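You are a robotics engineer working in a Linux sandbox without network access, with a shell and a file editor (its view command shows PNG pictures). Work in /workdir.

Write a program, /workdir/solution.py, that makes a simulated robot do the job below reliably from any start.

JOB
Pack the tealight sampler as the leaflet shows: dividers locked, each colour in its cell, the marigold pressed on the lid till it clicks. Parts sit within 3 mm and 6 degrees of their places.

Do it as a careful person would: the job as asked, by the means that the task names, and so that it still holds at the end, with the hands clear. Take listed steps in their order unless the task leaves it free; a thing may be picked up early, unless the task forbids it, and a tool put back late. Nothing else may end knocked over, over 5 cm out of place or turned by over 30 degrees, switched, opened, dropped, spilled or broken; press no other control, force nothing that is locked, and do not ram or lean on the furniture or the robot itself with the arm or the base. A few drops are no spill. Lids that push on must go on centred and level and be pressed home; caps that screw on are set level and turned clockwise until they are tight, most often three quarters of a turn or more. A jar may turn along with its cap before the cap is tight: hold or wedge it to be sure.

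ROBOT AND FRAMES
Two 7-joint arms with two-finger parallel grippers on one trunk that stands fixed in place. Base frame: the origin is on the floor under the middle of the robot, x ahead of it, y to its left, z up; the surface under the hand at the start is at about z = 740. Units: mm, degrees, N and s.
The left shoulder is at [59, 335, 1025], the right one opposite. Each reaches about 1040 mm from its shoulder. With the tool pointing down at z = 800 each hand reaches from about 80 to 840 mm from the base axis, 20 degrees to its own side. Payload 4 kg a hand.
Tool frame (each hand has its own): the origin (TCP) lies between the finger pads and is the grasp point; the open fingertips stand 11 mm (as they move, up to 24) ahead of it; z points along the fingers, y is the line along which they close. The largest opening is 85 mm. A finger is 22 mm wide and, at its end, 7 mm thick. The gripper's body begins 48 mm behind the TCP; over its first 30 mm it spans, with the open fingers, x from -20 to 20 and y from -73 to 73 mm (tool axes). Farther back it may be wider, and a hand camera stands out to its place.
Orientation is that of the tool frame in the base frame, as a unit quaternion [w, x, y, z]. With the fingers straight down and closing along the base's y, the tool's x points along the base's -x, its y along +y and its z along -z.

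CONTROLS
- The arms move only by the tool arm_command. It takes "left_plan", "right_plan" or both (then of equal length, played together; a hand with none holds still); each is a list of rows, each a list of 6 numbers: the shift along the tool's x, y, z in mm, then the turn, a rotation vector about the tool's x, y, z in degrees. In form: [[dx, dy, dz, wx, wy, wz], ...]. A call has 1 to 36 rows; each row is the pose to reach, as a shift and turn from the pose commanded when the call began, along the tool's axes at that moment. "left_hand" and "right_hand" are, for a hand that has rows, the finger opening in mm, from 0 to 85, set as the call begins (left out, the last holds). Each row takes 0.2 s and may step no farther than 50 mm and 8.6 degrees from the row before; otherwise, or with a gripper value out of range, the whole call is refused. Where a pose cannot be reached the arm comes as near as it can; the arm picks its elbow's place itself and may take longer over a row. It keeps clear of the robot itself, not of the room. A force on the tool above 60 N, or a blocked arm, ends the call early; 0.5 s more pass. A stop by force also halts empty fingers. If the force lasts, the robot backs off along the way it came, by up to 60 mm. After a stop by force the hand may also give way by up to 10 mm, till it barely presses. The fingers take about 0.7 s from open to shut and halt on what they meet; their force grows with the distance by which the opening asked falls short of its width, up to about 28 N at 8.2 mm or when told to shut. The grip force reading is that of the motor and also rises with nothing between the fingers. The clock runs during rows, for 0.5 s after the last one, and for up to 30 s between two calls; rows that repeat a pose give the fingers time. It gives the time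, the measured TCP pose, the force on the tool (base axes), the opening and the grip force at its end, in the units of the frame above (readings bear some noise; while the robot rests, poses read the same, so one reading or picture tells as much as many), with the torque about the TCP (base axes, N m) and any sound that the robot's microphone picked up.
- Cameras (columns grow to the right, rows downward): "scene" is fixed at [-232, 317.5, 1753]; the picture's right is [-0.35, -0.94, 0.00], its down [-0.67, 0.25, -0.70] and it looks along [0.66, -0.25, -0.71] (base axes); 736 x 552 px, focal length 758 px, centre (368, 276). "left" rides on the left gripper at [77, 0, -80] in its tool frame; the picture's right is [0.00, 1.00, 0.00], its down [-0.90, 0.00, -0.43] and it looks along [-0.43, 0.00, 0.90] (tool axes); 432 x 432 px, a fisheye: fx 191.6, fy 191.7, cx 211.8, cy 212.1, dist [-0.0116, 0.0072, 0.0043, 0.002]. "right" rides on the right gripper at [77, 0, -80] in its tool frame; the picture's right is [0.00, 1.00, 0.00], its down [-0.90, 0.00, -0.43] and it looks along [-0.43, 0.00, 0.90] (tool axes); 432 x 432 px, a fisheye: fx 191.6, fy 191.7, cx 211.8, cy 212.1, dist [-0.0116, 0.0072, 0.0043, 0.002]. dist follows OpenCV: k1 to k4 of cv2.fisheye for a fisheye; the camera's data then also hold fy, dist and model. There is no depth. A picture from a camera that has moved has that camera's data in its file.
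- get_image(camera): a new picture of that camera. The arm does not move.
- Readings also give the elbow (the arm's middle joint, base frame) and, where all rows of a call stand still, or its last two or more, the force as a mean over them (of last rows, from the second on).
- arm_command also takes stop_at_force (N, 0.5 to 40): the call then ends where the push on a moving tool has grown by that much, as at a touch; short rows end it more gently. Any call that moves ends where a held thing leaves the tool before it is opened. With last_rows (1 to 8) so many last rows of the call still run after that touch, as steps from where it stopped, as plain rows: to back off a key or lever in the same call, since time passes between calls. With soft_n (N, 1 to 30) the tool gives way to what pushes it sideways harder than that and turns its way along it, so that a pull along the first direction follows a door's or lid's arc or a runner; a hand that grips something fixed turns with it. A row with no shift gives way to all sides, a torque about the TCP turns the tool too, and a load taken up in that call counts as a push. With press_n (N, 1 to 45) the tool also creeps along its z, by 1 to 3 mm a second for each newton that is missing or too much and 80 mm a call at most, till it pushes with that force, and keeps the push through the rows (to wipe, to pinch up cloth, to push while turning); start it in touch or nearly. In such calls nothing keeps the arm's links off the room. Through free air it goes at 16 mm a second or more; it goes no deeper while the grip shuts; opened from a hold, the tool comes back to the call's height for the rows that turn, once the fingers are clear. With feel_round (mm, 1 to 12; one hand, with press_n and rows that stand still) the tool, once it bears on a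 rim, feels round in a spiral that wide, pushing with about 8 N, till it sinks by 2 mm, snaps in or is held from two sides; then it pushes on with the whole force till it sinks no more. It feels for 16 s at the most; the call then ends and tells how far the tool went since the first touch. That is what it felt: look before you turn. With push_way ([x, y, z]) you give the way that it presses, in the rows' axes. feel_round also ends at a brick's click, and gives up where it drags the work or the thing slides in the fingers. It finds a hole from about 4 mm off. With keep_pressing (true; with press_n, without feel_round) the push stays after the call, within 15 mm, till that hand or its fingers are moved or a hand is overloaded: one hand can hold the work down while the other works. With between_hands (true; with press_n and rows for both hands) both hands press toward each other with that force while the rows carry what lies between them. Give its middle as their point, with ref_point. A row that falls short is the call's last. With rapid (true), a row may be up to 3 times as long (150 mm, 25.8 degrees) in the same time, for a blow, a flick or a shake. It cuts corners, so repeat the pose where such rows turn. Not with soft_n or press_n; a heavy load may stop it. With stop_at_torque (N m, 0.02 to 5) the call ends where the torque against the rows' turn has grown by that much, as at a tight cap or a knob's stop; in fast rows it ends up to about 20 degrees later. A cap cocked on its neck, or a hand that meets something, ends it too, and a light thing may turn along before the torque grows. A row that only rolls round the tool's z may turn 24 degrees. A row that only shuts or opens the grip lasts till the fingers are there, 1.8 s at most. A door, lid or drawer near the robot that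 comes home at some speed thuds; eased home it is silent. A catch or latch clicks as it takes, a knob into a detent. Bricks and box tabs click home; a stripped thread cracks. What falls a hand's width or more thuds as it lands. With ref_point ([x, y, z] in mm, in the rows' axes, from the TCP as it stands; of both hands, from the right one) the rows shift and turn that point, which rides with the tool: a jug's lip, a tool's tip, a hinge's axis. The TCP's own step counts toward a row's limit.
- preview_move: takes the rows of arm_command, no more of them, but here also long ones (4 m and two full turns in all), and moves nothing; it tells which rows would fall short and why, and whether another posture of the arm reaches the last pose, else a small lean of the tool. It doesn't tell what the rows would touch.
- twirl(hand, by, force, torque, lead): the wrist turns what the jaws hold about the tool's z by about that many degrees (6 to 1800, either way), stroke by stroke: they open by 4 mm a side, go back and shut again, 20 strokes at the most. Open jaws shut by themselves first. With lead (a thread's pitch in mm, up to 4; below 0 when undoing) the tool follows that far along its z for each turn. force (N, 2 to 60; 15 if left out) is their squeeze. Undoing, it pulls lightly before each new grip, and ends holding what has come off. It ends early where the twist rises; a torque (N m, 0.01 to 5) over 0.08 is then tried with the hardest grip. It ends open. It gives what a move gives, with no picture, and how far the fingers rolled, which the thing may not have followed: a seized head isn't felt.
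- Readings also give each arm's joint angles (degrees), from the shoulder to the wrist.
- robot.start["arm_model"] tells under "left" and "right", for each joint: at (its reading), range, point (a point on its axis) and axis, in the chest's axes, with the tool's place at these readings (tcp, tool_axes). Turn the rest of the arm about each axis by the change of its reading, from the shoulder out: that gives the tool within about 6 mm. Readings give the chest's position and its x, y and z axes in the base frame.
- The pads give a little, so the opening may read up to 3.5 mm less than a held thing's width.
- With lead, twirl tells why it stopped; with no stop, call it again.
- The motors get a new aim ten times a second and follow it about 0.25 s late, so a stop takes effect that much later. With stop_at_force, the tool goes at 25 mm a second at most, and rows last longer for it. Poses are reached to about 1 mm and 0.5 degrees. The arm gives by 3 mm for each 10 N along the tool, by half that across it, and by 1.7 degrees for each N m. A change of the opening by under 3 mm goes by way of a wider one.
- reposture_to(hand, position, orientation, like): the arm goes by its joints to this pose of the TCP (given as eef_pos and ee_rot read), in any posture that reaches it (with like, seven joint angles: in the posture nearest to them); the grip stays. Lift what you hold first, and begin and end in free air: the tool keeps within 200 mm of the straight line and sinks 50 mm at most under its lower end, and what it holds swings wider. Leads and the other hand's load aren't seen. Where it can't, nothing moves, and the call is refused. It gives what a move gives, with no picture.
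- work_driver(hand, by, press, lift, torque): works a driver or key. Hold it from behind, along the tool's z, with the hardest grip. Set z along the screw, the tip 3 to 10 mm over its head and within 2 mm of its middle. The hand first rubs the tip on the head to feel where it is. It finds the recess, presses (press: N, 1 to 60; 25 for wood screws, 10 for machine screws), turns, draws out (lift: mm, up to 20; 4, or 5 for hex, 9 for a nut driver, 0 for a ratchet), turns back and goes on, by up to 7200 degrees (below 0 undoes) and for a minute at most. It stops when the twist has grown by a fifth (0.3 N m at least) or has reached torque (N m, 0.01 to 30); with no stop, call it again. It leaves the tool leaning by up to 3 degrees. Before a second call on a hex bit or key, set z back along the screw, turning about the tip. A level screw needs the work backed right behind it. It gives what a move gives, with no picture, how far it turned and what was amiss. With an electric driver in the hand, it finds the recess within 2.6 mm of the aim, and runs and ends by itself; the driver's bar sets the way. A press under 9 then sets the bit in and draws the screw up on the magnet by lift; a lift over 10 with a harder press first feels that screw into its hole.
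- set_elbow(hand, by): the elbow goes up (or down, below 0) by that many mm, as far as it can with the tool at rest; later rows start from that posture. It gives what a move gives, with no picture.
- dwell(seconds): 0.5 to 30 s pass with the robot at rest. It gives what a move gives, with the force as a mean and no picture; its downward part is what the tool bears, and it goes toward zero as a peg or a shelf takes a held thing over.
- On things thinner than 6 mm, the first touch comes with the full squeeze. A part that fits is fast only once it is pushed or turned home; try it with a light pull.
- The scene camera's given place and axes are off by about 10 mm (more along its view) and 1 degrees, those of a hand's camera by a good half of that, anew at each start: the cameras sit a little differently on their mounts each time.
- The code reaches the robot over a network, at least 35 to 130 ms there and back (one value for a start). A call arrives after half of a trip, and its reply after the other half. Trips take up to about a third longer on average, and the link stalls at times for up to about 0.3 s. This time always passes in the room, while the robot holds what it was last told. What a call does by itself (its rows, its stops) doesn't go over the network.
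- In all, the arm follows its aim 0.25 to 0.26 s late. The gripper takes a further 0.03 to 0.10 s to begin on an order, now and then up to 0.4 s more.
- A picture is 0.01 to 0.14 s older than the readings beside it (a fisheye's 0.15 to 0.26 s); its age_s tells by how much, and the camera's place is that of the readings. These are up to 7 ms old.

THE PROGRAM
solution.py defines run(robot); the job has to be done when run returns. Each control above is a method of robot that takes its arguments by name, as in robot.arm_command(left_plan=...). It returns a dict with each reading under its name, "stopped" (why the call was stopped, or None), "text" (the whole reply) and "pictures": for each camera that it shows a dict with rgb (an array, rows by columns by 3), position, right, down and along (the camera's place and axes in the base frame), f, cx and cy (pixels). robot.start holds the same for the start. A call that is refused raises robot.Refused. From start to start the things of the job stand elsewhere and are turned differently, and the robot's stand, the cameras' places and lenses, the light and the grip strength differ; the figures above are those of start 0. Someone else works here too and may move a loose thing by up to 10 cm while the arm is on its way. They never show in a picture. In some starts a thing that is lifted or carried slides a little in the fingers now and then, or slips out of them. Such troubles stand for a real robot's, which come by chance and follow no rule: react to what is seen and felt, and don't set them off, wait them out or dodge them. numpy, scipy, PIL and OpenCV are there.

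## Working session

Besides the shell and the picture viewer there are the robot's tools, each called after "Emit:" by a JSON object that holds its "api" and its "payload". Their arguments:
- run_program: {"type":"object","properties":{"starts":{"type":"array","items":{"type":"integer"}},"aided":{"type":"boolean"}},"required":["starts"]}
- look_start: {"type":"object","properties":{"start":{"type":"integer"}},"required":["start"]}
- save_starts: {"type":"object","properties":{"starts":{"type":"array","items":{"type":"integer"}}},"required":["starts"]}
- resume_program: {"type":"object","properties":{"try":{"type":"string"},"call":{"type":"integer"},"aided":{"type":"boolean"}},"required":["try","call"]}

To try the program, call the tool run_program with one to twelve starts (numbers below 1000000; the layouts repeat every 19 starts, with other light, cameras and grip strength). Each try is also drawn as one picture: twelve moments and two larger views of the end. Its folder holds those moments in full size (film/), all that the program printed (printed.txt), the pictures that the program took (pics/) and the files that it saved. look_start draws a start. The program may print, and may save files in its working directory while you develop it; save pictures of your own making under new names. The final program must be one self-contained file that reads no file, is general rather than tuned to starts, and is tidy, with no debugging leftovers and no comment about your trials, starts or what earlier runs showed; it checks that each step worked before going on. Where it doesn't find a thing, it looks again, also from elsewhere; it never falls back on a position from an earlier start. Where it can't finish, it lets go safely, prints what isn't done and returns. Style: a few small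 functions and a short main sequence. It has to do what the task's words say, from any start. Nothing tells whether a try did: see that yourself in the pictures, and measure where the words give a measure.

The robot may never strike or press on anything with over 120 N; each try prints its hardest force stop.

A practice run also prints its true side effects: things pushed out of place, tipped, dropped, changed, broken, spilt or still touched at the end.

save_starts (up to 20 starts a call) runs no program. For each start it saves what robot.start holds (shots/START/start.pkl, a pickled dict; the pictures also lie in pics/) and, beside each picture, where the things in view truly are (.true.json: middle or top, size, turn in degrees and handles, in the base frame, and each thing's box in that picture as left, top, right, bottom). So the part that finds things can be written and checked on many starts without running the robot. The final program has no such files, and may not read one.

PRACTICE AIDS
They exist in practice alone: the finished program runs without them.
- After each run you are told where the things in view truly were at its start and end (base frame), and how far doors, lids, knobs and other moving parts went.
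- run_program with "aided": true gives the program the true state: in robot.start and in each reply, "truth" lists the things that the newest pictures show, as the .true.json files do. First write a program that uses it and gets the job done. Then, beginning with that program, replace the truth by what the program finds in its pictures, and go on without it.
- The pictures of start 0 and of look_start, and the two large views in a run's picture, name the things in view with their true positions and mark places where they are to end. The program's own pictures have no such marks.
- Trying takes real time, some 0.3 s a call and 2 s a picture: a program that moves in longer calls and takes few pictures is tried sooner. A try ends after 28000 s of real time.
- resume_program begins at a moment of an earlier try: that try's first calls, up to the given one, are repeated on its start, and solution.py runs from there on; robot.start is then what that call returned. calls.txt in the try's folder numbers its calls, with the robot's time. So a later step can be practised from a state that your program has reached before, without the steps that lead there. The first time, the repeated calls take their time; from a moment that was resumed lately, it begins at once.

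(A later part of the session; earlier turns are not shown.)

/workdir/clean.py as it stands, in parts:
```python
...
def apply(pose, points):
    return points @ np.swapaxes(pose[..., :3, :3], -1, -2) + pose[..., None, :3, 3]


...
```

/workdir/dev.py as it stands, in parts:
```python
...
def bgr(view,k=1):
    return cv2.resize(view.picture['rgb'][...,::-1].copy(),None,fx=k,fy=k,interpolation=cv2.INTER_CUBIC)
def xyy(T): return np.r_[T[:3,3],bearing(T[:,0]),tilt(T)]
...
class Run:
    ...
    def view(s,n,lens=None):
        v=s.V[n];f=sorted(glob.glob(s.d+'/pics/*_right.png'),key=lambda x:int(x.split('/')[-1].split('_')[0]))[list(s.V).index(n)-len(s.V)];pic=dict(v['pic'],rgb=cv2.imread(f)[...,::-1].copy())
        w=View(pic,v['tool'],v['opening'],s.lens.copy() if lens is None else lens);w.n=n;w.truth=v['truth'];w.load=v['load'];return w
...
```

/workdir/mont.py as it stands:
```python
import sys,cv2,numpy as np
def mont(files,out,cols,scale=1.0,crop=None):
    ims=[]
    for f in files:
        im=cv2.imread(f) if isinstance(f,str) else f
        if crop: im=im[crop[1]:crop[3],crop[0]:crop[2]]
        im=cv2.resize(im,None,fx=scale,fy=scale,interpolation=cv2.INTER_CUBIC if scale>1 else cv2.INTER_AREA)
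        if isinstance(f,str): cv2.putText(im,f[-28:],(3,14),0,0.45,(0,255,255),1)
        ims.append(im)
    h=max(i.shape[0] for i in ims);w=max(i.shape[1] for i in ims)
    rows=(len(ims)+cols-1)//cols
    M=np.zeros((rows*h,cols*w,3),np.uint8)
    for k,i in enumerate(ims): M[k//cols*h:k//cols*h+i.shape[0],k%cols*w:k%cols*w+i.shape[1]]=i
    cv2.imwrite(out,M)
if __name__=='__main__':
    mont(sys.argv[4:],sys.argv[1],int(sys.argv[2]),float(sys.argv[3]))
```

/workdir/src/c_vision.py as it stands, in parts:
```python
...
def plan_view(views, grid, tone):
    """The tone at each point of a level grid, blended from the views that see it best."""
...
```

```bash
cd /workdir && cat src/e_bench.py src/f_steps.py src/z_harness.py
```

```text
# ---------------------------------------------------------------- the bench

CARRY_HEIGHT = 797.0
LEAFLET_FOOT, LEAFLET_LEAN = 180.0, np.radians(25)
LEVEL_SLACK, FREE_SLACK = (6, 6, 0, 0, 0, 3), (5, 5, 4, 4, 4, 3)


def vantage(target, tools, distance):
    """Tool poses, turned as given, whose camera looks on a target from about straight above."""
    angle = np.clip(np.arcsin(tools[..., 2, 0]), np.radians(-10), np.radians(17))
    sight = np.stack([-np.sin(angle), 0 * angle, np.cos(angle)], -1)
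    return frame(target[:3, 3] - tools[..., :3, 3]) @ tools @ frame(-CAMERA - distance * sight)


class Bench:
    """What is known to lie where, and moves of the hand that keep clear of it."""

    def __init__(self, robot):
        self.hand = Hand(robot, "right")
        self.mat = self.tray = self.lid = None
        self.racks, self.loose = [], []

    def leaflet_gap(self, points):
        """How far points lie before the leaflet, which leans back behind the mat's far edge."""
        local = apply(inv(self.mat.pose), points)
        return ((LEAFLET_FOOT - local[..., 1]) * np.cos(LEAFLET_LEAN)
                + (local[..., 2] + MAT.height) * np.sin(LEAFLET_LEAN))

    def effort(self, poses, opening, obstacles):
        """A cost of tool poses: for the arm's strain, for tight spots and for turning far."""
        points = apply(poses, hand_points(opening))
        gaps = [thing.distance(points).min(-1) for thing in obstacles]
        gaps = np.array(gaps + [self.leaflet_gap(points).min(-1) - 8])
        turning = 1 - poses[..., :3, 0] @ self.hand.pose[:3, 0]
        return strain(poses) + (((8 - gaps).clip(0) / 4) ** 2).sum(0) + 0.3 * turning

    def cleared(self, poses):
        """The poses, raised until hand and load pass over everything."""
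        points = apply(poses, self.hand.points())
        rise = np.maximum(CARRY_HEIGHT - points[..., 2], (10 - self.leaflet_gap(points)) / np.sin(LEAFLET_LEAN))
        return within_reach(frame(np.multiply.outer(rise.max(-1).clip(0), (0, 0, 1))) @ poses)

    def travel(self, goal, opening=None):
        """Goes up, over by the joints and down to a pose."""
        hand = self.hand
        start, end = self.cleared(np.array([hand.pose, goal]))
        count = int(max(norm(end[:3, 3] - start[:3, 3]) / 28, norm(as_row(inv(start) @ end)[3:]) / 5)) + 2
        shares = (1 - np.cos(np.linspace(0, np.pi, count + 1))) / 2
        path = tool_pose(joints(start) + shares[:, None] * (joints(end) - joints(start)))
        path[:, 2, 3] = start[2, 3] + shares * (end[2, 3] - start[2, 3])
        hand.follow([*self.cleared(path), goal, goal], opening=opening)
        error = as_row(inv(hand.pose) @ goal)
        if hand.stopped or norm(error[:3]) > 12 or norm(error[3:]) > 4:
            raise Trouble("the arm did not get where it was sent")

    def look_from(self, pose):
        self.travel(self.cleared(pose), None if self.hand.load else 85)
        return self.hand.look()

    def look_at(self, target, distance, heading=0.0, lean=0.0):
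        """A view of a target; heading counts from the way from the shoulder to it."""
        leans = np.arange(-40, 55, 5)
        wanted = vantage(target, pointing_down(bearing(target[:3, 3] - SHOULDER) + heading, leans), distance)
        poses = self.cleared(wanted)
        shifted = norm(poses[:, :3, 3] - wanted[:, :3, 3], axis=1)
        return self.look_from(poses[np.argmin(strain(poses) + ((leans - lean) / 15) ** 2 + (shifted / 40) ** 2)])

    def overview(self, heading=0.0):
        """Views of the whole mat and its surroundings."""
        spots = [self.mat.pose @ shift(x) for x in (-360, -120, 120, 360)]
        if apart(spots[-1], self.hand.pose) < apart(spots[0], self.hand.pose):
            spots.reverse()
        across = bearing(self.mat.pose[:, 1])
        return [self.look_at(spot, 340, across - bearing(spot[:3, 3] - SHOULDER) + heading) for spot in spots]

    def open_ground(self, points, *others):
        """Which points lie on or by the mat, and not on the given things."""
        local = apply(inv(self.mat.pose), points)
        free = (np.abs(local[..., 0]) < 600) & (local[..., 1] > -240) & (self.leaflet_gap(points) > -30)
        for thing in filter(None, others):
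            free &= thing.outside(points) > 10
        return free

    def obstacles(self, *left_out):
        things = [self.tray, self.lid, *self.racks, *self.loose]
        return [thing for thing in things if thing and thing not in left_out]

    def resting(self, shape, pose):
        """How a disc lies at this spot: on the mat, on the table or leaning on the mat's edge."""
        local = (inv(self.mat.pose) @ pose)[:3, 3]
        beyond, radius = MAT.outside(local), shape.length / 2
        if not 1 < beyond < radius + 1:
            return level(pose, shape.height + (MAT_TOP if beyond <= 1 else TABLE_TOP))
        past = np.abs(local[:2]) - (MAT.length / 2, MAT.width / 2)
        outward = bearing(self.mat.pose[:, 0]) + bearing(past.clip(0) * np.sign(local[:2]))
        slope = np.arcsin(MAT.height / (radius + beyond - 2))
        top = TABLE_TOP + radius * np.sin(slope) + shape.height * np.cos(slope)
        return shift(*pose[:2, 3], top) @ spin(outward) @ pitch(np.degrees(slope))

    def find_mat(self, start_view):
        views = [start_view]
        for turn in (-35, 10, 55, None):
            (contrast, pose), = search(MAT, views, shift(550, -200, MAT_TOP), 450)
            pose, quality = fit(MAT, pose, views, (10, 10, 0, 0, 0, 3))
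            if contrast > 0.12 and quality > 0.35:
                self.mat = Thing(MAT, pose if pose[:2, 1] @ pose[:2, 3] > 0 else pose @ spin(180))
                return
            if turn is not None:
                self.hand.reposture(shift(*SHOULDER) @ spin(turn) @ shift(430, 0, 50) @ pointing_down(0, 20))
                views = views[1:] + [self.hand.look()]
        raise Trouble("the mat was not found")

    def find_lid(self, views):
        (contrast, pose), = search(RIBBON, views, level(self.mat.pose, MAT_TOP + 14), 600, self.open_ground)
        if contrast < 0.1:
            raise Trouble("the lid was not found")
        self.lid = Thing(LID, pose)

    def find_tray(self, views, middle, reach):
        (contrast, pose), = search(TRAY, views, level(middle, TRAY_TOP - 4), reach,
                                   lambda points: self.open_ground(points, self.lid))
        if contrast < 0.1:
            raise Trouble("the tray was not found")
        if self.tray and pose[:3, 0] @ self.tray.pose[:3, 0] < 0:
            pose = pose @ spin(180)
        self.tray = Thing(TRAY, level(pose, TRAY_TOP))

    def find_dividers(self, views):
        self.racks, self.loose = [], []
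        for shape, (rack, rows) in RACKS.items():
            def allowed(points):
                inner = self.mat.outside(points) < -30
                return inner & np.all([thing.outside(points) > 40 for thing in self.obstacles()], axis=0)
            (contrast, pose), = search(shape, views, level(self.mat.pose, MAT_TOP + 13), 400, allowed, rows=rows)
            if contrast < 0.05:
                raise Trouble(f"the {shape.name}s were not found")
            self.racks.append(Thing(rack, level(pose, MAT_TOP + rack.height)))
            self.loose += [Thing(shape, level(pose, MAT_TOP + 20) @ shift(y=row)) for row in rows]

    def find_discs(self, views, middle, reach):
        """Renews what is known of the tealights and the marigold round a place."""
        def in_sight(thing):
            return apart(thing.pose, middle) < reach - 5 and any(view.sees(thing.corners()).all() for view in views)

        self.loose = [thing for thing in self.loose if not (thing.shape.disc and in_sight(thing))]
        for shape in (*TEALIGHTS, MARIGOLD):
            known = [thing for thing in self.loose if thing.shape is shape]
            for contrast, pose in search(shape, views, level(middle, MAT_TOP + 6), reach, count=6,
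                                         allowed=lambda points: self.open_ground(points, self.tray, self.lid, *known)):
                if contrast > (0.06 if shape is MARIGOLD else 0.15):
                    self.loose.append(Thing(shape, self.resting(shape, pose)))

    def calibrate(self):
        """Finds how the camera really sits on the hand, from views of the tray's rim."""
        self.find_tray([self.look_at(self.tray.pose, 260)], self.tray.pose, 130)
        views = [self.look_at(self.tray.pose, *stance) for stance in
                 ((250, -80, 15), (160, -80, -20), (150, -10, 0), (160, 75, 30), (190, 80, -25))]
        pose, quality = fit(TRAY, self.tray.pose, views, (20, 20, 1, 0, 0, 5), (16, 12, 8, 5, 3, 2, 2), calibrate=True)
        if quality < 0.8:
            self.hand.lens[:] = 0
            raise Trouble("the views of the tray do not agree")
        self.tray.pose = pose

    def survey(self):
        views = self.overview()
        self.find_lid(views)
        self.find_tray(views, self.mat.pose, 400)
        self.calibrate()
        self.mat.pose = fit(MAT, self.mat.pose, views, (10, 10, 0, 0, 0, 3))[0]
        self.find_dividers(views)
        self.find_discs(views, self.mat.pose, 640)

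    def measure_tray(self, tool=None):
        """Measures the tray anew, from a tool turned as given, and seeks it if it was moved."""
        for _ in range(3):
            view = (self.look_at(self.tray.pose, 170) if tool is None
                    else self.look_from(vantage(self.tray.pose, tool, 170)))
            pose, quality = fit(TRAY, self.tray.pose, [view], LEVEL_SLACK)
            if quality > 0.7:
                self.tray.pose = pose
                return view
            self.find_tray([self.look_at(self.tray.pose, 300)], self.tray.pose, 150)
        raise Trouble("the tray could not be measured")


# ---------------------------------------------------------------- picking and placing

@dataclass(frozen=True)
class Grip:
    width: float  # between the pads when they hold
    opening: float  # to come down with
    depth: float  # of the fingertips under the thing's top face
    release: float  # opening to let go with
    play: tuple  # how the thing may sit off in the fingers


GRIPS = {LONG: Grip(2, 18, 8, 12, (3, 0.7, 0, 0, 0, 0.4)),
         SHORT: Grip(2, 18, 8, 12, (3, 0.7, 0, 0, 0, 0.4)),
         LID: Grip(17, 44, -3, 34, (4, 1, 2, 1, 3, 1.5)),
         MARIGOLD: Grip(41, 56, 5.5, 52, (3, 1, 0, 0, 0, 0)),
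         **{colour: Grip(38, 50, 6.5, 46, (3, 1, 0, 0, 0, 0)) for colour in TEALIGHTS}}


def turns(shape):
    """The turns about its upright axis that leave a thing as it is."""
    return spin(np.arange(0, 360, 10 if shape.disc else 180))


def hold_of(shape, lean):
    """The tool's pose in the frame of a thing that it grips with that lean."""
    grip, aside = GRIPS[shape], np.clip(0.4 * lean, -9, 9)
    depth = grip.depth - (11 - abs(aside)) * np.sin(np.radians(abs(lean)))
    return shift(z=-depth) @ pointing_down(0, lean) @ shift(aside, 0, -fingertip(grip.width))


def easiest_release(bench, shape, goal, hold):
    """Cost and pose of the tool that best brings a thing, held so, to its goal."""
    tools = goal @ turns(shape) @ hold
    bow = [Thing(BOW, bench.lid.pose @ shift(z=BOW.height))] if shape is MARIGOLD else []
    costs = bench.effort(tools, GRIPS[shape].release, bow)
    return costs.min(), tools[costs.argmin()]


def plan_grasp(bench, thing, goal):
    """The turn of the thing's frame, the hold on it and the skew that suit both pick and goal."""
    shape, options = thing.shape, []
    obstacles = bench.obstacles(thing, *(bench.racks if shape in RACKS else ()))
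    for lean in range(-40, 60, 5):
        hold = hold_of(shape, lean)
        later = easiest_release(bench, shape, goal, hold)[0] + (lean / 30) ** 2
        for skew in range(-45, 50, 5) if shape is LID else (0,):
            costs = bench.effort(thing.pose @ turns(shape) @ spin(skew) @ hold, GRIPS[shape].opening, obstacles)
            options.append((costs.min() + later + (skew / 8) ** 2, turns(shape)[costs.argmin()], hold, skew))
    cost, turn, hold, skew = min(options, key=lambda option: option[0])
    if cost >= OUT_OF_REACH:
        raise Trouble(f"the {shape.name} is out of reach")
    return turn, hold, spin(skew)


def measure(bench, thing, views):
    """Refines the pose of a thing that lies on the bench."""
    shape, slack = thing.shape, LEVEL_SLACK
    if shape.disc:
        near_edge = -5 < bench.mat.outside(thing.pose[None, :3, 3])[0] < shape.length / 2 + 8
        slack = (5, 5, 4, 10, 10, 0) if near_edge and len(views) > 1 else (5, 5, 0, 0, 0, 0)
    elif shape is LID:
        slack = FREE_SLACK
    pose, quality = fit(shape, thing.pose, views, slack)
    if quality < 0.4:
        raise Trouble(f"the {shape.name} is not where it was")
    thing.pose = bench.resting(shape, pose) if shape.disc and len(views) == 1 else pose


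def nearest(bench, shape, place):
    things = [thing for thing in (*bench.loose, bench.lid) if thing.shape is shape]
    if not things:
        raise Trouble(f"no {shape.name} is in sight")
    return min(things, key=lambda thing: apart(thing.pose, place))


def inspect(bench, thing, goal):
    """Looks at a thing from close above. Gives it, or the one of its kind that now lies nearest."""
    for _ in range(3):
        turn, hold, skew = plan_grasp(bench, thing, goal)
        expected = thing.pose
        view = bench.look_from(vantage(expected, expected @ turn @ skew @ hold, 200 if thing.shape is LID else 150))
        bench.find_discs([view], expected, 125)
        thing = nearest(bench, thing.shape, expected)
        if apart(thing.pose, expected) < 25:
            measure(bench, thing, [view])
            return thing, view
    raise Trouble(f"the {thing.shape.name} could not be pinned down")


def pick(bench, shape, place):
    """Takes up a thing of that shape, in a hold that suits its place in the tray's frame."""
    hand, grip, goal = bench.hand, GRIPS[shape], bench.tray.pose @ place
    thing, view = inspect(bench, nearest(bench, shape, goal), goal)
    turn, hold, skew = plan_grasp(bench, thing, goal)
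    thing.pose = thing.pose @ turn
    above = shift(z=24 if shape is LID else grip.depth + 8)
    bench.travel(above @ thing.pose @ skew @ hold, grip.opening)
    if shape not in RACKS:
        measure(bench, thing, [view, hand.look()])
    grasp = thing.pose @ skew @ hold
    hand.settle(above @ grasp)
    if hand.touch(grasp) > 2.5:
        raise Trouble(f"the fingers met something on their way to the {shape.name}")
    hand.set_fingers(0)
    if abs(hand.opening - grip.width) > min(4, 0.5 * grip.width):
        raise Trouble(f"the {shape.name} was not gripped well")
    off = (inv(hand.pose) @ grasp)[:3, 3] * (1, 0, 1)
    hand.load = Thing(shape, frame(off) @ inv(hold))
    if thing in bench.loose:
        bench.loose.remove(thing)
    hand.follow([shift(z=18) @ hand.pose], step=5)
    measure_load(bench, bench.look_from(hand.pose))


def measure_load(bench, view):
    load = bench.hand.load
    pose, quality = fit(load.shape, view.tool @ load.pose, [view], GRIPS[load.shape].play)
    if quality > 0.4:
        load.pose = inv(view.tool) @ pose


def aim(bench, place):
    """Measures the tray and gives the tool pose that puts the load at a place in its frame."""
    load = bench.hand.load
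    if load.shape is not LID:
        view = bench.measure_tray(easiest_release(bench, load.shape, bench.tray.pose @ place, inv(load.pose))[1])
        measure_load(bench, view)
    cost, tool = easiest_release(bench, load.shape, bench.tray.pose @ place, inv(load.pose))
    if cost >= OUT_OF_REACH:
        raise Trouble(f"the place for the {load.shape.name} is out of reach")
    return tool


def seat(bench, place, entry, sway, press):
    """Lowers the load to its place from entry mm above, swaying lengthwise as it goes in."""
    hand = bench.hand
    for nudge in (0, 0, 2.5, -2.5, 5, -5):
        home = aim(bench, place)
        along = np.cross(home[:3, 1], (0, 0, -1))
        home = frame(nudge * along) @ home
        bench.travel(shift(z=entry) @ home)
        hand.settle(shift(z=entry) @ home)
        wiggle = [frame((-1) ** k * sway * along) @ shift(z=entry - 1 - 0.8 * k) @ home for k in range(8)]
        left = hand.touch(home, 4 if press else 0, via=[*wiggle, shift(z=entry - 8) @ home] if sway else ())
        if press and left < 7:
            left = hand.touch(home, 8, press)
        if left < 2.5:
            return
    raise Trouble(f"the {hand.load.shape.name} does not go into its place")


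def let_go(bench):
    hand = bench.hand
    load, hand.load = hand.load, None
    hand.set_fingers(GRIPS[load.shape].release)
    hand.follow([bench.cleared(hand.pose)], step=10)


def confirm(bench, shape, place):
    """Checks in a picture that a thing sits at its place in the tray."""
    view = bench.measure_tray(bench.hand.pose)
    pose, quality = fit(shape, bench.tray.pose @ place, [view], (2, 2, 0, 0, 0, 0 if shape.disc else 1), (4, 3, 2))
    if quality < 0.4 or apart(pose, bench.tray.pose @ place) > 4:
        print("doubt", shape.name, quality)


# ---------------------------------------------------------------- the steps of the leaflet

def lock_divider(bench, shape, slot):
    pick(bench, shape, slot)
    seat(bench, slot, entry=21.5, sway=1.8, press=12)
    let_go(bench)
    confirm(bench, shape, slot)


def fill_cell(bench, colour, cell):
    release = shift(*cell[:2, 3], GRIPS[colour].depth + 1)
    pick(bench, colour, release)
    seat(bench, release, entry=11, sway=0, press=0)
    let_go(bench)
    confirm(bench, colour, cell)


def close_lid(bench):
    pick(bench, LID, LID_PLACE)
    seat(bench, LID_PLACE, entry=18, sway=0, press=15)
    let_go(bench)
    bench.lid.pose = bench.tray.pose @ LID_PLACE


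def find_stud(bench):
    """The stud's foot in the lid's frame: of its two possible corners, the one that shows brass."""
    measure(bench, bench.lid, [bench.look_at(bench.lid.pose, 190)])
    darkness = []
    for corner in (STUD, -STUD):
        spot = bench.lid.pose @ shift(*corner[:2], 3)
        view = bench.look_at(spot, 140)
        patch = plan_view([view], level_grid(spot, 9, 0.5), light)
        darkness.append(1 - ndimage.gaussian_filter(patch, 3)[14:23, 14:23].min() / np.percentile(patch, 80))
    print(darkness)
    return (STUD, -STUD)[np.argmax(darkness)]


def press_marigold(bench):
    hand = bench.hand
    place = shift(*find_stud(bench)[:2], MARIGOLD.height)
    pick(bench, MARIGOLD, inv(bench.tray.pose) @ bench.lid.pose @ place)
    tool = easiest_release(bench, MARIGOLD, bench.lid.pose @ place, inv(hand.load.pose))[1]
    measure(bench, bench.lid, [bench.look_from(vantage(bench.lid.pose, tool, 190))])
    home = easiest_release(bench, MARIGOLD, bench.lid.pose @ place, inv(hand.load.pose))[1]
    bench.travel(shift(z=10) @ home)
    hand.settle(shift(z=10) @ home)
    hand.look()
    hand.touch(home, 2, force=3)
    if not hand.heard:
        hand.follow([hand.pose] * 8, press_n=18, feel_round=5, push_way=(-hand.pose[2, :3]).tolist())
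    if not hand.heard:
        raise Trouble("the marigold did not click")
    let_go(bench)
    bench.look_at(bench.lid.pose, 190)


def attempt(step, bench, *arguments):
    for tries_left in (2, 1, 0):
        try:
            return step(bench, *arguments)
        except Trouble as trouble:
            print("Trouble:", trouble)
            if not tries_left:
                raise
            if bench.hand.load:
                raise
            bench.hand.set_fingers(bench.hand.opening + 12 if bench.hand.opening < 70 else 85)
            bench.look_at(bench.hand.pose @ shift(z=30), 200)
            views = bench.overview()
            bench.find_discs(views, bench.mat.pose, 640)


def run(robot):
    bench = Bench(robot)
    hand = bench.hand
    start_view = View(robot.start["pictures"]["right"], hand.pose, hand.opening, hand.lens)
    try:
        park_left_arm(robot)
        bench.find_mat(start_view)
        hand.reposture(shift(*SHOULDER) @ spin(bearing(hand.pose[:3, 3] - SHOULDER)) @ shift(400, 0, 40) @ pointing_down(0))
        bench.survey()
        for shape, slots in SLOTS.items():
            for slot in slots:
                attempt(lock_divider, bench, shape, slot)
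        for colour in TEALIGHTS:
            for cell in (cell for wanted, cell in CELLS if wanted is colour):
                attempt(fill_cell, bench, colour, cell)
        attempt(close_lid, bench)
        attempt(press_marigold, bench)
    except Trouble as trouble:
        print("Not done:", trouble)


# ======== development harness
import pickle as _pk, time as _tm, traceback as _tb
np.set_printoptions(precision=1,suppress=True,linewidth=220)
_LOG=open('log.txt','w');_S={'n':0,'truth':None,'clock':0,'views':{},'fits':[],'bench':None,'q':None}
def _log(*a): print('%4d %4.0f'%(_S['n'],_S['clock']),*a,file=_LOG,flush=True)
def _xyy(T): return np.r_[T[:3,3],bearing(T[:,0]),tilt(T)]
class _Proxy:
    def __init__(s,r): s._r=r;s.start=r.start;s.Refused=r.Refused
    def __getattr__(s,name):
        f=getattr(s._r,name)
        def call(**kw):
            _S['n']+=1
            r=f(**kw);_S['clock']=r.get('clock',_S['clock'])
            if r.get('truth'): _S['truth']=r['truth']
            if 'right_joint angles' in r:_S['q']=np.array(r['right_joint angles'])
            if r.get('heard'): _log('   HEARD',r['heard'],r.get('the right tool went since the first touch',''))
            if r.get('stopped') and 'as much as was asked' not in r['stopped']: _log('   STOP',r['stopped'][:150])
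            if 'right_force' in r and norm(r['right_force'])>6: _log('   FORCE',r['right_force'])
            return r
        return call
def _near(shape,T):
    L=[t for t in _S['truth'] or [] if shape.name in t['name']]
    if not L: return None
    c=(T@shift(z=-shape.height/2))[:3,3];t=min(L,key=lambda t:norm(t['centre']-c))
    return 'vs true %s yaw %.1f tilt %s'%(c-t['centre'],0 if shape.disc else (bearing(T[:,0])-t['yaw']+90)%180-90,t.get('tilt'))
_fit=fit
def fit(shape,pose,views,slack,*a,**k):
    lens=views[0].lens.copy()
    T,q=_fit(shape,pose,views,slack,*a,**k)
    import sys;who=sys._getframe(1).f_code.co_name
    _S['fits'].append(dict(who=who,shape=shape.name,pose=pose,views=[getattr(v,'n',0) for v in views],slack=slack,a=a,k=k,out=T,q=q,lens=lens))
    _log('  fit',who,shape.name[:5],'q%.2f'%q,_xyy(T).round().astype(int),'d',as_row(inv(pose)@T)[np.array(slack)>0],_near(shape,T) or '',np.round(views[0].lens,2).tolist() if k.get('calibrate') else '')
    return T,q
_search=search
def search(shape,views,middle,reach,*a,**k):
    m=_search(shape,views,middle,reach,*a,**k)
    if reach>200 or not shape.disc:_log('  search',shape.name,' '.join('%.2f(%.0f,%.0f)'%(c,*T[:2,3]) for c,T in m))
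    return m
def _wrap(cls,name,after):
    f=getattr(cls,name)
    def g(s,*a,**k):
        r=f(s,*a,**k);after(s,r,*a,**k);return r
    setattr(cls,name,g)
def _looked(h,v):
    v.n=_S['n'];_S['views'][v.n]=dict(pic={k:x for k,x in v.picture.items() if k!='rgb'},tool=v.tool,opening=v.opening,truth=_S['truth'],load=h.load and (h.load.shape.name,h.load.pose))
_wrap(Hand,'look',_looked)
_wrap(Hand,'touch',lambda h,r,pose,beyond=0,force=4,via=():_log('  touch',force,'left %.1f'%r,'stopped' if h.stopped else '','err',as_row(inv(pose)@h.pose),'gap',h.opening,'q',_S['q'].round().astype(int)[2:]))
_plan=plan_grasp
def plan_grasp(bench,thing,goal):
    r=_plan(bench,thing,goal);T=thing.pose@r[0]@r[2]@r[1]
    _log('  plan lean %.0f skew %.0f'%(np.degrees(np.arcsin(r[1][2,0])),bearing(r[2][:,0])),'span %.0f'%norm(wrist(T)),'effort %.1f'%bench.effort(T[None],GRIPS[thing.shape].opening,bench.obstacles(thing,*bench.racks))[0]);return r
_pick=pick
def pick(bench,shape,place):
    _log('PICK',shape.name);return _pick(bench,shape,place)
_ti=Trouble.__init__
def _tinit(s,*a): _ti(s,*a);_log('TROUBLE',*a)
Trouble.__init__=_tinit
_wrap(Bench,'__init__',lambda b,r,*a:_S.update(bench=b))
_run=run
def run(robot):
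    try: _run(_Proxy(robot))
    finally: _pk.dump(dict(views=_S['views'],fits=_S['fits'],lens=_S['bench'].hand.lens),open('dev.pkl','wb'))
```

```bash
cd /workdir && ls runs | tail -5; ls runs/016_start11 runs/016_start11/film | head -40; tail -50 runs/016_start11/log.txt | cut -c1-220; echo; head -60 runs/016_start4/log.txt | tail -45| cut -c1-220; cat dev.py
```

```text
013_start4
014_start4
015_start10
016_start11
016_start4
runs/016_start11:
calls.txt
dev.pkl
film
film.png
log.txt
pics
printed.txt
solution.py

runs/016_start11/film:
00_0s.png
01_33s.png
02_51s.png
03_84s.png
04_111s.png
05_139s.png
06_164s.png
07_205s.png
08_253s.png
09_316s.png
10_377s.png
11_446s.png
 181  304   fit confirm rose  q0.98 [ 782 -124  766  153    0] d [-1.7 -1.8] vs true [ 1.9 -0.1 -0.4] yaw 0.0 tilt 0 
 181  304 PICK rose tealight
 181  304   plan lean 0 skew 0 span 543 effort 0.0
 183  308   fit measure rose  q0.46 [475  16 763   0   0] d [-0.7 -0.3] vs true [ 0.5 -0.5 -0.5] yaw 0.0 tilt 0 
 183  308   plan lean 0 skew 0 span 544 effort 0.0
 185  311   fit measure rose  q0.55 [475  14 763  50   0] d [-1.4 -0.1] vs true [-0.3 -1.6 -0.5] yaw 0.0 tilt 0 
 189  316   touch 4 left -1.0  err [-0.2 -0.6  1.  -0.3 -0.1  0.1] gap 50.5 q [-5 86  6 46  6]
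 193  320   fit measure_load rose  q0.79 [475  15 811  50   0] d [-0.2  0.2] vs true [-1.  -0.9 -1.1] yaw 0.0 tilt 0 
 195  323   fit measure_tray tray q0.94 [738 -54 769 153   0] d [ 0.  -0.2  0.3] vs true [0.4 0.3 0.7] yaw 0.5 tilt 0 
 195  323   fit measure_load rose  q0.62 [ 692 -115  843   53    0] d [0.7 0.2] vs true [-1.  -0.3 -1.5] yaw 0.0 tilt 0 
 200  330   touch 4 left -0.4  err [-0.1  0.8  0.4 -0.3 -0.  -0.1] gap 37.1 q [-7 54  7 66 26]
 204  334   fit measure_tray tray q0.95 [739 -54 769 153   0] d [-0.3  0.  -0.2] vs true [0.7 0.2 0.7] yaw 0.3 tilt 0 
 204  334   fit confirm rose  q0.85 [657 -63 766 153   0] d [ 0.1 -0.1] vs true [-1.2  0.3 -0.4] yaw 0.0 tilt 0 
 204  334 PICK rose tealight
 204  334   plan lean 35 skew 0 span 602 effort 70.5
 206  338   fit measure rose  q0.94 [628 215 755   0   0] d [-0.5  0.7] vs true [ 1.7  1.5 -5.5] yaw 0.0 tilt 15 
 206  338   plan lean 35 skew 0 span 604 effort 76.4
 208  341   fit measure rose  q0.97 [627 215 761  40   9] d [-0.3  0.4  6.3 -1.9  8.5] vs true [0.6 0.7 0.9] yaw 0.0 tilt 15 
 212  346   touch 4 left -0.3  err [-0.4  0.2  0.1 -0.3 -0.5  0.3] gap 49.9 q [  1  57   6  35 -10]
 213  347 TROUBLE the rose tealight was not gripped well
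 224  364   search rose tealight 0.37(456,240) 0.05(612,-278) 0.03(482,-152) 0.03(408,172) 0.02(614,46) 0.02(586,70)
 224  364   search lavender tealight 0.37(396,184) 0.37(600,-288) 0.37(606,64) 0.37(470,-164) 0.01(990,-300) 0.00(138,100)
 224  364   search mint tealight 0.38(392,64) 0.37(548,-238) 0.37(560,154) 0.36(420,-92) 0.00(558,34) 0.00(554,-54)
 224  364   search marigold 0.18(881,-442) 0.00(561,-124) 0.00(823,-120) 0.00(749,-378) 0.00(777,-366) 0.00(955,-336)
 224  364 PICK rose tealight
 224  364   plan lean 25 skew 0 span 602 effort 0.0
 226  377   fit measure rose  q0.92 [455 242 759 135  19] d [3.5 0.6] vs true [-227.8  -10.9    3.1] yaw 0.0 tilt 0 
 226  377   plan lean 25 skew 0 span 601 effort 0.0
 228  380   fit measure rose  q1.00 [455 243 763  34  16] d [-0.1  0.1  3.7  0.3  3.9] vs true [-229.3  -10.2    7.2] yaw 0.0 tilt 0 
 232  385   touch 4 left -0.1  err [ 0.2 -0.2  0.1 -0.1  0.  -0. ] gap 50.4 q [ 17  66  16  43 -41]
 236  389   fit measure_load rose  q0.88 [456 244 816  34  16] d [ 0.7 -0.3] vs true [-228.4   -9.2   60.3] yaw 0.0 tilt 0 
 238  393   fit measure_tray tray q0.82 [738 -53 769 153   0] d [ 0.4 -0.3 -0.1] vs true [0.5 0.6 0.7] yaw 0.2 tilt 0 
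 238  393   fit measure_load rose  q0.67 [689 -85 812  33   0] d [-0.7  0. ] vs true [ 30.8 -22.4  46. ] yaw 0.0 tilt 0 
 243  400   touch 4 left -0.1  err [ 0.2  0.3  0.2 -0.1  0.4 -0.1] gap 38.0 q [-10  43   3  45  15]
 247  405   fit measure_tray tray q0.90 [738 -54 769 153   0] d [ 0.1  0.2 -0.1] vs true [0.3 0.5 0.7] yaw 0.1 tilt 0 
 247  405   fit confirm rose  q0.73 [823 -43 766 153   0] d [-1.3 -3.3] vs true [41.8 81.5 -0.4] yaw 0.0 tilt 0 
 247  405 PICK rose tealight
 247  405 TROUBLE no rose tealight is in sight
 258  422   search rose tealight 0.04(612,-278) 0.03(482,-152) 0.03(408,172) 0.02(614,46) 0.01(142,88) 0.01(588,72)
 258  422   search lavender tealight 0.37(600,-288) 0.37(606,64) 0.37(396,184) 0.37(470,-164) 0.01(990,-300) 0.00(396,364)
 258  422   search mint tealight 0.37(392,64) 0.37(548,-238) 0.36(420,-92) 0.36(560,154) 0.00(550,-56) 0.00(554,-24)
 258  422   search marigold 0.18(881,-442) 0.00(565,-124) 0.00(819,-126) 0.00(671,-216) 0.00(783,-288) 0.00(807,-270)
 258  422 PICK rose tealight
 258  422 TROUBLE no rose tealight is in sight
 269  446   search rose tealight 0.05(612,-278) 0.04(482,-154) 0.03(408,172) 0.02(614,46) 0.02(142,114) 0.02(586,74)
 269  446   search lavender tealight 0.37(396,184) 0.37(600,-288) 0.37(606,64) 0.37(470,-166) 0.01(990,-300) 0.00(124,108)
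 269  446   search mint tealight 0.38(392,64) 0.37(548,-238) 0.36(420,-92) 0.36(560,154) 0.00(558,-146) 0.00(554,26)
 269  446   search marigold 0.18(881,-442) 0.00(563,-122) 0.00(955,-336) 0.00(783,-288) 0.00(807,-270) 0.00(815,-318)
 269  446 PICK rose tealight
 269  446 TROUBLE no rose tealight is in sight

  22   60   fit calibrate tray q0.99 [ 550 -429  769   85    0] d [ 5.8 -5.8  0.   1.4] vs true [0.2 0.  0.4] yaw -0.6 tilt 0 [-3.56, -0.87, -14.3, -0.31, -0.62, -0.27, 0.47]
  22   60   fit survey mat q0.41 [ 503 -391  748  -90    0] d [ 1.6 -0.6 -0.1]  
  22   60   search short divider 0.32(418,-614)
  22   60   search long divider 0.14(404,-399)
  22   60   search rose tealight 0.34(324,-132) 0.33(348,-16) 0.33(432,-104) 0.30(604,-236) 0.05(674,-108) 0.03(516,-14)
  22   60   search lavender tealight 0.37(506,-94) 0.37(490,-246) 0.37(516,2) 0.36(688,-110) 0.01(586,-556) 0.00(312,-126)
  22   60   search mint tealight 0.37(446,-12) 0.36(322,-202) 0.36(322,-346) 0.35(624,-154) 0.00(520,22) 0.00(348,88)
  22   60   search marigold 0.17(422,-814) 0.01(416,-334) 0.01(416,-468) 0.01(378,-474) 0.01(386,-334) 0.00(382,-644)
  22   60 PICK long divider
  22   60   plan lean -10 skew 0 span 370 effort 0.1
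  24   73   fit measure long  q1.00 [ 425 -400  768   90    0] d [-1.3 -1.1 -0.3] vs true [ 0.7 -0.2  0. ] yaw -0.3 tilt 0 
  24   73   plan lean -10 skew 0 span 371 effort 0.1
  29   81   touch 4 left -0.1  err [ 0.6 -0.5 -0.   0.1  0.  -0. ] gap 17.7 q [-30 121  51  37  45]
  32   86    STOP stopped in row 5 (right hand): the held thing left the tool; the commanded pose is now the measured one
  32   86 TROUBLE the long divider left the fingers
  43  108   search rose tealight 0.34(324,-132) 0.33(348,-16) 0.32(432,-104) 0.28(604,-236) 0.05(672,-110) 0.03(516,-14)
  43  108   search lavender tealight 0.37(506,-94) 0.37(490,-246) 0.36(516,2) 0.36(686,-110) 0.01(586,-556) 0.00(312,-128)
  43  108   search mint tealight 0.37(446,-12) 0.36(322,-202) 0.36(322,-346) 0.35(622,-154) 0.00(602,-556) 0.00(538,10)
  43  108   search marigold 0.19(422,-814) 0.01(398,-342) 0.01(390,-472) 0.01(420,-462) 0.00(420,-432) 0.00(428,-344)
  43  108 PICK long divider
  43  108   plan lean -10 skew 0 span 352 effort 0.3
  45  120   fit measure long  q0.98 [ 384 -400  768   90    0] d [-1.1 -0.3 -0.2] vs true [-0.1  0.   0. ] yaw -0.2 tilt 0 
  45  120   plan lean -10 skew 0 span 353 effort 0.0
  50  128   touch 4 left -0.3  err [ 0.6 -0.   0.2  0.  -0.1 -0.2] gap 17.9 q [ -6 125 -14  27 -56]
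  54  133   fit measure_load long  q0.89 [ 382 -402  813  -90    0] d [ 1.1  0.3 -0.1] vs true [ 0.4 -0.9 -0. ] yaw -0.1 tilt 1 
  56  136   fit measure_tray tray q1.00 [ 550 -428  769   85    0] d [ 0.5  0.  -0. ] vs true [0.2 0.5 0.4] yaw -0.6 tilt 0 
  56  136   fit measure_load long  q0.95 [ 559 -339  855  -95    0] d [-0.4  0.3 -0.2] vs true [ 0.2  0.4 -0.5] yaw 0.2 tilt 0 
  61  147   touch 4 left -0.1 stopped err [ 0.6  0.1  0.  -0.  -0.3 -0.3] gap 2.0 q [ -2  97 -13  43 -66]
  62  149   touch 12 left -0.1 stopped err [ 0.4 -0.1  0.1  0.2 -0.3 -0. ] gap 2.0 q [ -2  98 -13  42 -66]
  66  154   fit measure_tray tray q1.00 [ 550 -428  769   86    0] d [-0.   0.5  0.1] vs true [-0.3 -0.4  0.4] yaw -0.5 tilt 0 
  66  154   fit confirm long  q1.00 [ 527 -427  767   86    0] d [0.1 0.2 0.1] vs true [-0.6  0.5 -0.3] yaw -0.4 tilt 0 
  66  154 PICK long divider
  66  154 TROUBLE no long divider is in sight
  77  175   search rose tealight 0.34(324,-132) 0.31(604,-236) 0.31(432,-104) 0.27(348,-16) 0.04(674,-110) 0.03(516,-14)
  77  175   search lavender tealight 0.37(506,-94) 0.36(688,-110) 0.36(490,-246) 0.36(516,2) 0.01(586,-556) 0.00(344,-16)
  77  175   search mint tealight 0.37(446,-12) 0.36(322,-202) 0.36(322,-346) 0.35(624,-154) 0.00(464,124) 0.00(548,132)
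  77  175   search marigold 0.19(422,-814) 0.01(414,-338) 0.01(418,-460) 0.00(414,-410) 0.00(660,-606) 0.00(374,-638)
  77  175 PICK long divider
  77  175 TROUBLE no long divider is in sight
  88  200   search rose tealight 0.33(324,-132) 0.31(432,-104) 0.30(348,-16) 0.27(604,-236) 0.05(674,-108) 0.03(516,-14)
  88  200   search lavender tealight 0.37(506,-94) 0.37(688,-108) 0.36(492,-246) 0.36(516,2) 0.01(586,-556) 0.00(316,-128)
  88  200   search mint tealight 0.37(446,-12) 0.36(322,-202) 0.36(322,-346) 0.35(624,-154) 0.00(598,-556) 0.00(318,18)
  88  200   search marigold 0.18(422,-814) 0.01(412,-338) 0.01(416,-462) 0.00(420,-388) 0.00(404,-432) 0.00(660,-606)
  88  200 PICK long divider
  88  200 TROUBLE no long divider is in sight
import glob,pickle,json,time,sys,os
for f in sorted(glob.glob('/workdir/src/[a-g]_*.py')): exec(compile(open(f).read(),f,'exec'))
np.set_printoptions(precision=2,suppress=True,linewidth=200)
from mont import mont
def toolpose(r):
    T=np.eye(4);T[:3,3]=r['right_eef_pos'];T[:3,:3]=Rotation.from_quat(r['right_ee_rot'],scalar_first=True).as_matrix();return T
def startview(s):
    st=pickle.load(open(f'shots/{s}/start.pkl','rb'));return View(st['pictures']['right'],toolpose(st),85,np.zeros(7))
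def truth(s):
    T={}
    for f in glob.glob(f'shots/{s}/pics/*.true.json'):
        d=json.load(open(f))
        for t in (d if isinstance(d,list) else d.get('things',d)): T[(t['name'],tuple(t['centre']))]=t
    return list(T.values())
def pklview(f,gap,lens):
    pic,(p,R),tr=pickle.load(open(f,'rb'));T=np.eye(4);T[:3,3]=p;T[:3,:3]=R;return View(pic,T,gap,lens)
def draw(im,view,shape,pose,col=(0,0,255),k=1):
    P,N=shape.outline();u=view.project(apply(pose,P))
    for p in u: cv2.circle(im,(int((p[0]+.5)*k),int((p[1]+.5)*k)),1,col,-1)
def bgr(view,k=1):
    return cv2.resize(view.picture['rgb'][...,::-1].copy(),None,fx=k,fy=k,interpolation=cv2.INTER_CUBIC)
def xyy(T): return np.r_[T[:3,3],bearing(T[:,0]),tilt(T)]
SH={x.name:x for x in (MAT,TRAY,LID,RIBBON,LONG,SHORT,ROSE,LAVENDER,MINT,MARIGOLD)}
class Run:
    def __init__(s,d):
        s.d=glob.glob(f'/workdir/runs/{d}*')[0];s.D=pickle.load(open(s.d+'/dev.pkl','rb'));s.lens=s.D['lens'].copy();s.fits=s.D['fits'];s.V=s.D['views']
    def view(s,n,lens=None):
        v=s.V[n];f=sorted(glob.glob(s.d+'/pics/*_right.png'),key=lambda x:int(x.split('/')[-1].split('_')[0]))[list(s.V).index(n)-len(s.V)];pic=dict(v['pic'],rgb=cv2.imread(f)[...,::-1].copy())
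        w=View(pic,v['tool'],v['opening'],s.lens.copy() if lens is None else lens);w.n=n;w.truth=v['truth'];w.load=v['load'];return w
def crop(view,P,k=3,pad=25,size=None):
    u=view.project(P);lo=np.clip(u.min(0)-pad,0,431).astype(int);hi=np.clip(u.max(0)+pad,1,432).astype(int)
    if size: c=(lo+hi)//2;lo=np.clip(c-np.array(size)//2,0,432-np.array(size));hi=lo+size
    return lo,hi
def showfit(view,shape,pose,k=3,size=None,label=''):
    im=bgr(view,k)
    for part in ((shape,RIBBON) if shape is LID else (shape,)):
        P,U,A,ok=view.edges(part,pose,view.lens,2)
        for p,o in zip(view.project(apply(pose,P)),ok): cv2.circle(im,(int((p[0]+.5)*k),int((p[1]+.5)*k)),1,(0,0,255) if o else (255,0,0),-1)
    lo,hi=crop(view,apply(pose,shape.outline()[0]),size=size);im=im[lo[1]*k:hi[1]*k,lo[0]*k:hi[0]*k].copy()
    cv2.putText(im,f'{view.n} {label}',(3,14),0,.5,(0,255,255),1);return im
```

```bash
cd /workdir && cat mont.py; sed -n '206,216p' runs/016_start11/calls.txt | cut -c1-260; cat > t6.py <<'E'
from dev import *
R=Run('016_start11')
print(list(R.V)[-30:])
ims=[bgr(R.view(n),1) for n in (206,208,216,218)  if n in R.V]
cv2.imwrite('m.png',np.hstack(ims))
for n in (208,216,218):
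  if n in R.V: print(n,[ (t['name'],t['centre'],t.get('tilt')) for t in R.V[n]['truth'] if 'rose' in t['name']])
print(R.V[208]['truth'][:3])
E
python3 t6.py
```

```text
import sys,cv2,numpy as np
def mont(files,out,cols,scale=1.0,crop=None):
    ims=[]
    for f in files:
        im=cv2.imread(f) if isinstance(f,str) else f
        if crop: im=im[crop[1]:crop[3],crop[0]:crop[2]]
        im=cv2.resize(im,None,fx=scale,fy=scale,interpolation=cv2.INTER_CUBIC if scale>1 else cv2.INTER_AREA)
        if isinstance(f,str): cv2.putText(im,f[-28:],(3,14),0,0.45,(0,255,255),1)
        ims.append(im)
    h=max(i.shape[0] for i in ims);w=max(i.shape[1] for i in ims)
    rows=(len(ims)+cols-1)//cols
    M=np.zeros((rows*h,cols*w,3),np.uint8)
    for k,i in enumerate(ims): M[k//cols*h:k//cols*h+i.shape[0],k%cols*w:k%cols*w+i.shape[1]]=i
    cv2.imwrite(out,M)
if __name__=='__main__':
    mont(sys.argv[4:],sys.argv[1],int(sys.argv[2]),float(sys.argv[3]))
206 338.5 s get_image
207 341.3 s arm_command
208 341.3 s get_image
209 342.5 s arm_command
210 343.4 s arm_command
211 344.4 s arm_command
212 346.1 s arm_command
213 347.4 s arm_command
214 348.6 s arm_command
215 350.9 s arm_command
216 351.0 s get_image
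[170, 172, 181, 183, 185, 193, 195, 204, 206, 208, 216, 218, 220, 222, 224, 226, 228, 236, 238, 247, 250, 252, 254, 256, 258, 261, 263, 265, 267, 269]
208 [('rose tealight', [658.0, -63.0, 759.0], 0), ('rose tealight', [780.0, -124.0, 759.0], 0), ('rose tealight', [626.0, 213.0, 753.0], 15)]
216 [('rose tealight', [658.0, -63.0, 759.0], 0), ('rose tealight', [780.0, -124.0, 759.0], 0), ('rose tealight', [685.0, 251.0, 749.0], 0)]
218 [('rose tealight', [658.0, -63.0, 759.0], 0), ('rose tealight', [780.0, -124.0, 759.0], 0), ('rose tealight', [685.0, 251.0, 749.0], 0)]
[{'name': 'sampler tray', 'centre': [738.0, -54.0, 758.0], 'size': [188.0, 137.0, 21.0], 'yaw': -27.0, 'tilt': 0, 'foot_top_z': [748.0, 769.0]}, {'name': 'long divider', 'centre': [749.0, -34.0, 759.0], 'size': [183.0, 2.0, 16.0], 'yaw': -27.0, 'tilt': 0, 'foot_top_z': [751.0, 767.0]}, {'name': 'long divider', 'centre': [728.0, -74.0, 759.0], 'size': [183.0, 2.0, 16.0], 'yaw': -27.0, 'tilt': 0, 'foot_top_z': [751.0, 767.0]}]
```

View /workdir/m.png

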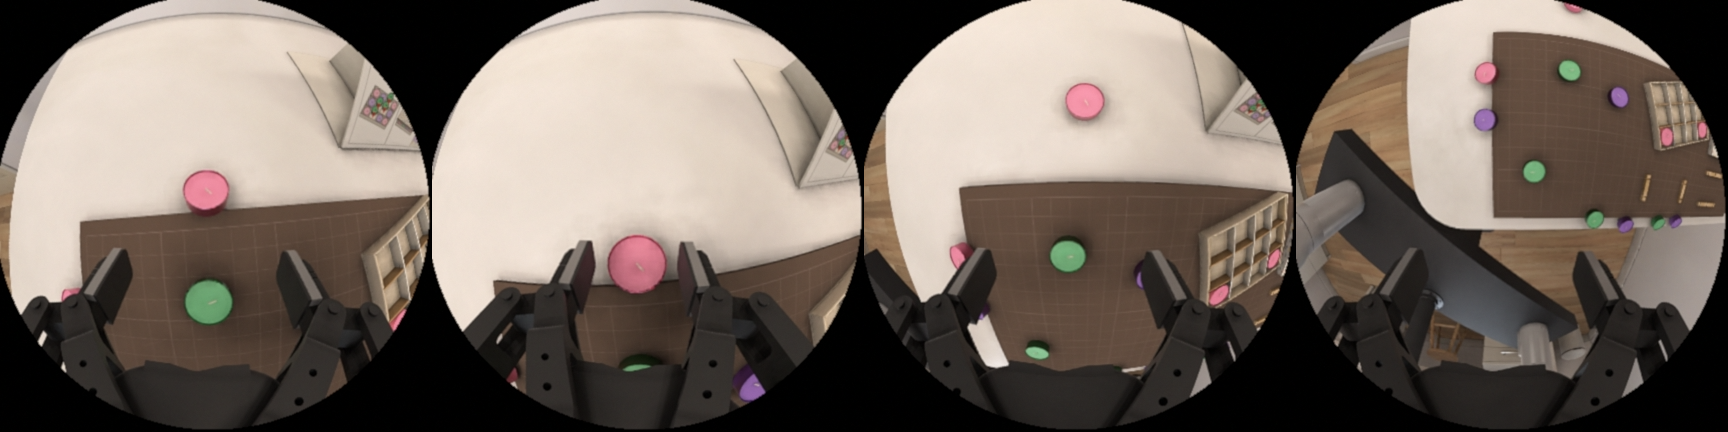

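```bash
cd /workdir && cat > solution.py <<'E'
import numpy as np
def run(robot):
    def tr(r): print([(t['centre'],t.get('tilt')) for t in r['truth'] if 'rose' in t['name']], r['right_finger_gap'], r['right_eef_pos'])
    tr(robot.get_image(camera='right'))
    for g in (44,40,36,30,0):
        r=robot.arm_command(right_plan=[[0]*6]*2,right_hand=g)
        tr(robot.get_image(camera='right'))
E
```

```text
(no output)
```

Emit:
{"api": "resume_program", "payload": {"try": "016_start11", "call": 212, "aided": true}}

```text
start 11: the program crashed; ended at 343 s after 1 calls; force stops 0; side effects: none; picture: runs/017_start11/film.png
truly, at the start (base frame, mm): sampler tray middle [733.0, -53.0, 758.0], turned -27.0 degrees; long divider middle [590.0, -188.0, 760.0], turned -45.0 degrees; long divider middle [618.0, -160.0, 760.0], turned -45.0 degrees; short divider middle [737.0, -286.0, 760.0], turned 45.0 degrees; short divider middle [767.0, -315.0, 760.0], turned 45.0 degrees; short divider middle [796.0, -345.0, 760.0], turned 45.0 degrees; rose tealight middle [475.0, 16.0, 756.0], turned 16.0 degrees; lavender tealight middle [398.0, 183.0, 754.0], turned 117.0 degrees; mint tealight middle [559.0, 153.0, 756.0], turned -37.0 degrees; rose tealight middle [668.0, 128.0, 756.0], turned 143.0 degrees; lavender tealight middle [605.0, 64.0, 756.0], turned 88.0 degrees; mint tealight middle [549.0, -238.0, 754.0], turned 107.0 degrees; mint tealight middle [393.0, 65.0, 756.0], turned 143.0 degrees; lavender tealight middle [601.0, -288.0, 754.0], turned 106.0 degrees; rose tealight middle [626.0, 213.0, 753.0], turned -106.0 degrees; mint tealight middle [421.0, -91.0, 756.0], turned 167.0 degrees
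truly, at the end (base frame, mm): sampler tray middle [737.0, -53.0, 758.0], turned -26.0 degrees; long divider middle [748.0, -33.0, 759.0], turned -26.0 degrees; long divider middle [727.0, -73.0, 759.0], turned -26.0 degrees; short divider middle [737.0, -286.0, 760.0], turned 45.0 degrees; short divider middle [778.0, -73.0, 759.0], turned 63.0 degrees; short divider middle [699.0, -30.0, 770.0], turned 63.0 degrees; rose tealight middle [416.0, -21.0, 756.0], turned 22.0 degrees; lavender tealight middle [397.0, 183.0, 754.0], turned 117.0 degrees; mint tealight middle [559.0, 153.0, 756.0], turned -37.0 degrees; rose tealight middle [668.0, 129.0, 756.0], turned 143.0 degrees; lavender tealight middle [605.0, 64.0, 756.0], turned 88.0 degrees; mint tealight middle [548.0, -238.0, 754.0], turned 107.0 degrees; mint tealight middle [393.0, 65.0, 756.0], turned 143.0 degrees; lavender tealight middle [601.0, -288.0, 754.0], turned 106.0 degrees; rose tealight middle [626.0, 213.0, 753.0], turned -106.0 degrees; mint tealight middle [421.0, -91.0, 756.0], turned 167.0 degrees
Traceback (most recent call last):
  File "solution.py", line 4, in run
    tr(robot.get_image(camera='right'))
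    ~~^^^^^^^^^^^^^^^^^^^^^^^^^^^^^^^^^
  File "solution.py", line 3, in tr
    def tr(r): print([(t['centre'],t.get('tilt')) for t in r['truth'] if 'rose' in t['name']], r['right_finger_gap'], r['right_eef_pos'])
                                                                                               ~^^^^^^^^^^^^^^^^^^^^
KeyError: 'right_finger_gap'
```

```bash
cd /workdir && cat > t6.py <<'E'
from dev import *
ims=[]
for name in ('016_start11','016_start4'):
    R=Run(name)
    f=[f for f in R.fits if f['who']=='survey'][0]
    M=f['out'];print(xyy(M),f['views'])
    views=[R.view(n) for n in f['views']]
    xs,ys=np.meshgrid(np.arange(-620,620,1.5),np.arange(480,-330,-1.5))
    G=apply(M,np.stack([xs,ys,0*xs-8],-1).reshape(-1,3)).reshape(*xs.shape,3)
    im=np.dstack([plan_view(views,G,lambda c,k=k:c[...,k]) for k in (2,1,0)]).astype(np.uint8).copy()
    for x in range(-600,601,100): cv2.putText(im,str(x),(int((x+620)/1.5)-12,12),0,.4,(255,0,0),1);cv2.line(im,(int((x+620)/1.5),14),(int((x+620)/1.5),540),(255,200,0),1) if abs(x) in(100,200) else 0
    for y in range(-300,481,100): cv2.putText(im,str(y),(0,int((480-y)/1.5)+4),0,.4,(255,0,0),1)
    ims.append(im)
cv2.imwrite('m.png',np.hstack(ims))
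E
python3 t6.py
```

```text
[667.16 -99.13 748.   -45.08   0.  ] [4, 6, 8, 10]
[ 502.58 -391.02  748.    -90.19    0.  ] [4, 6, 8, 10]
```

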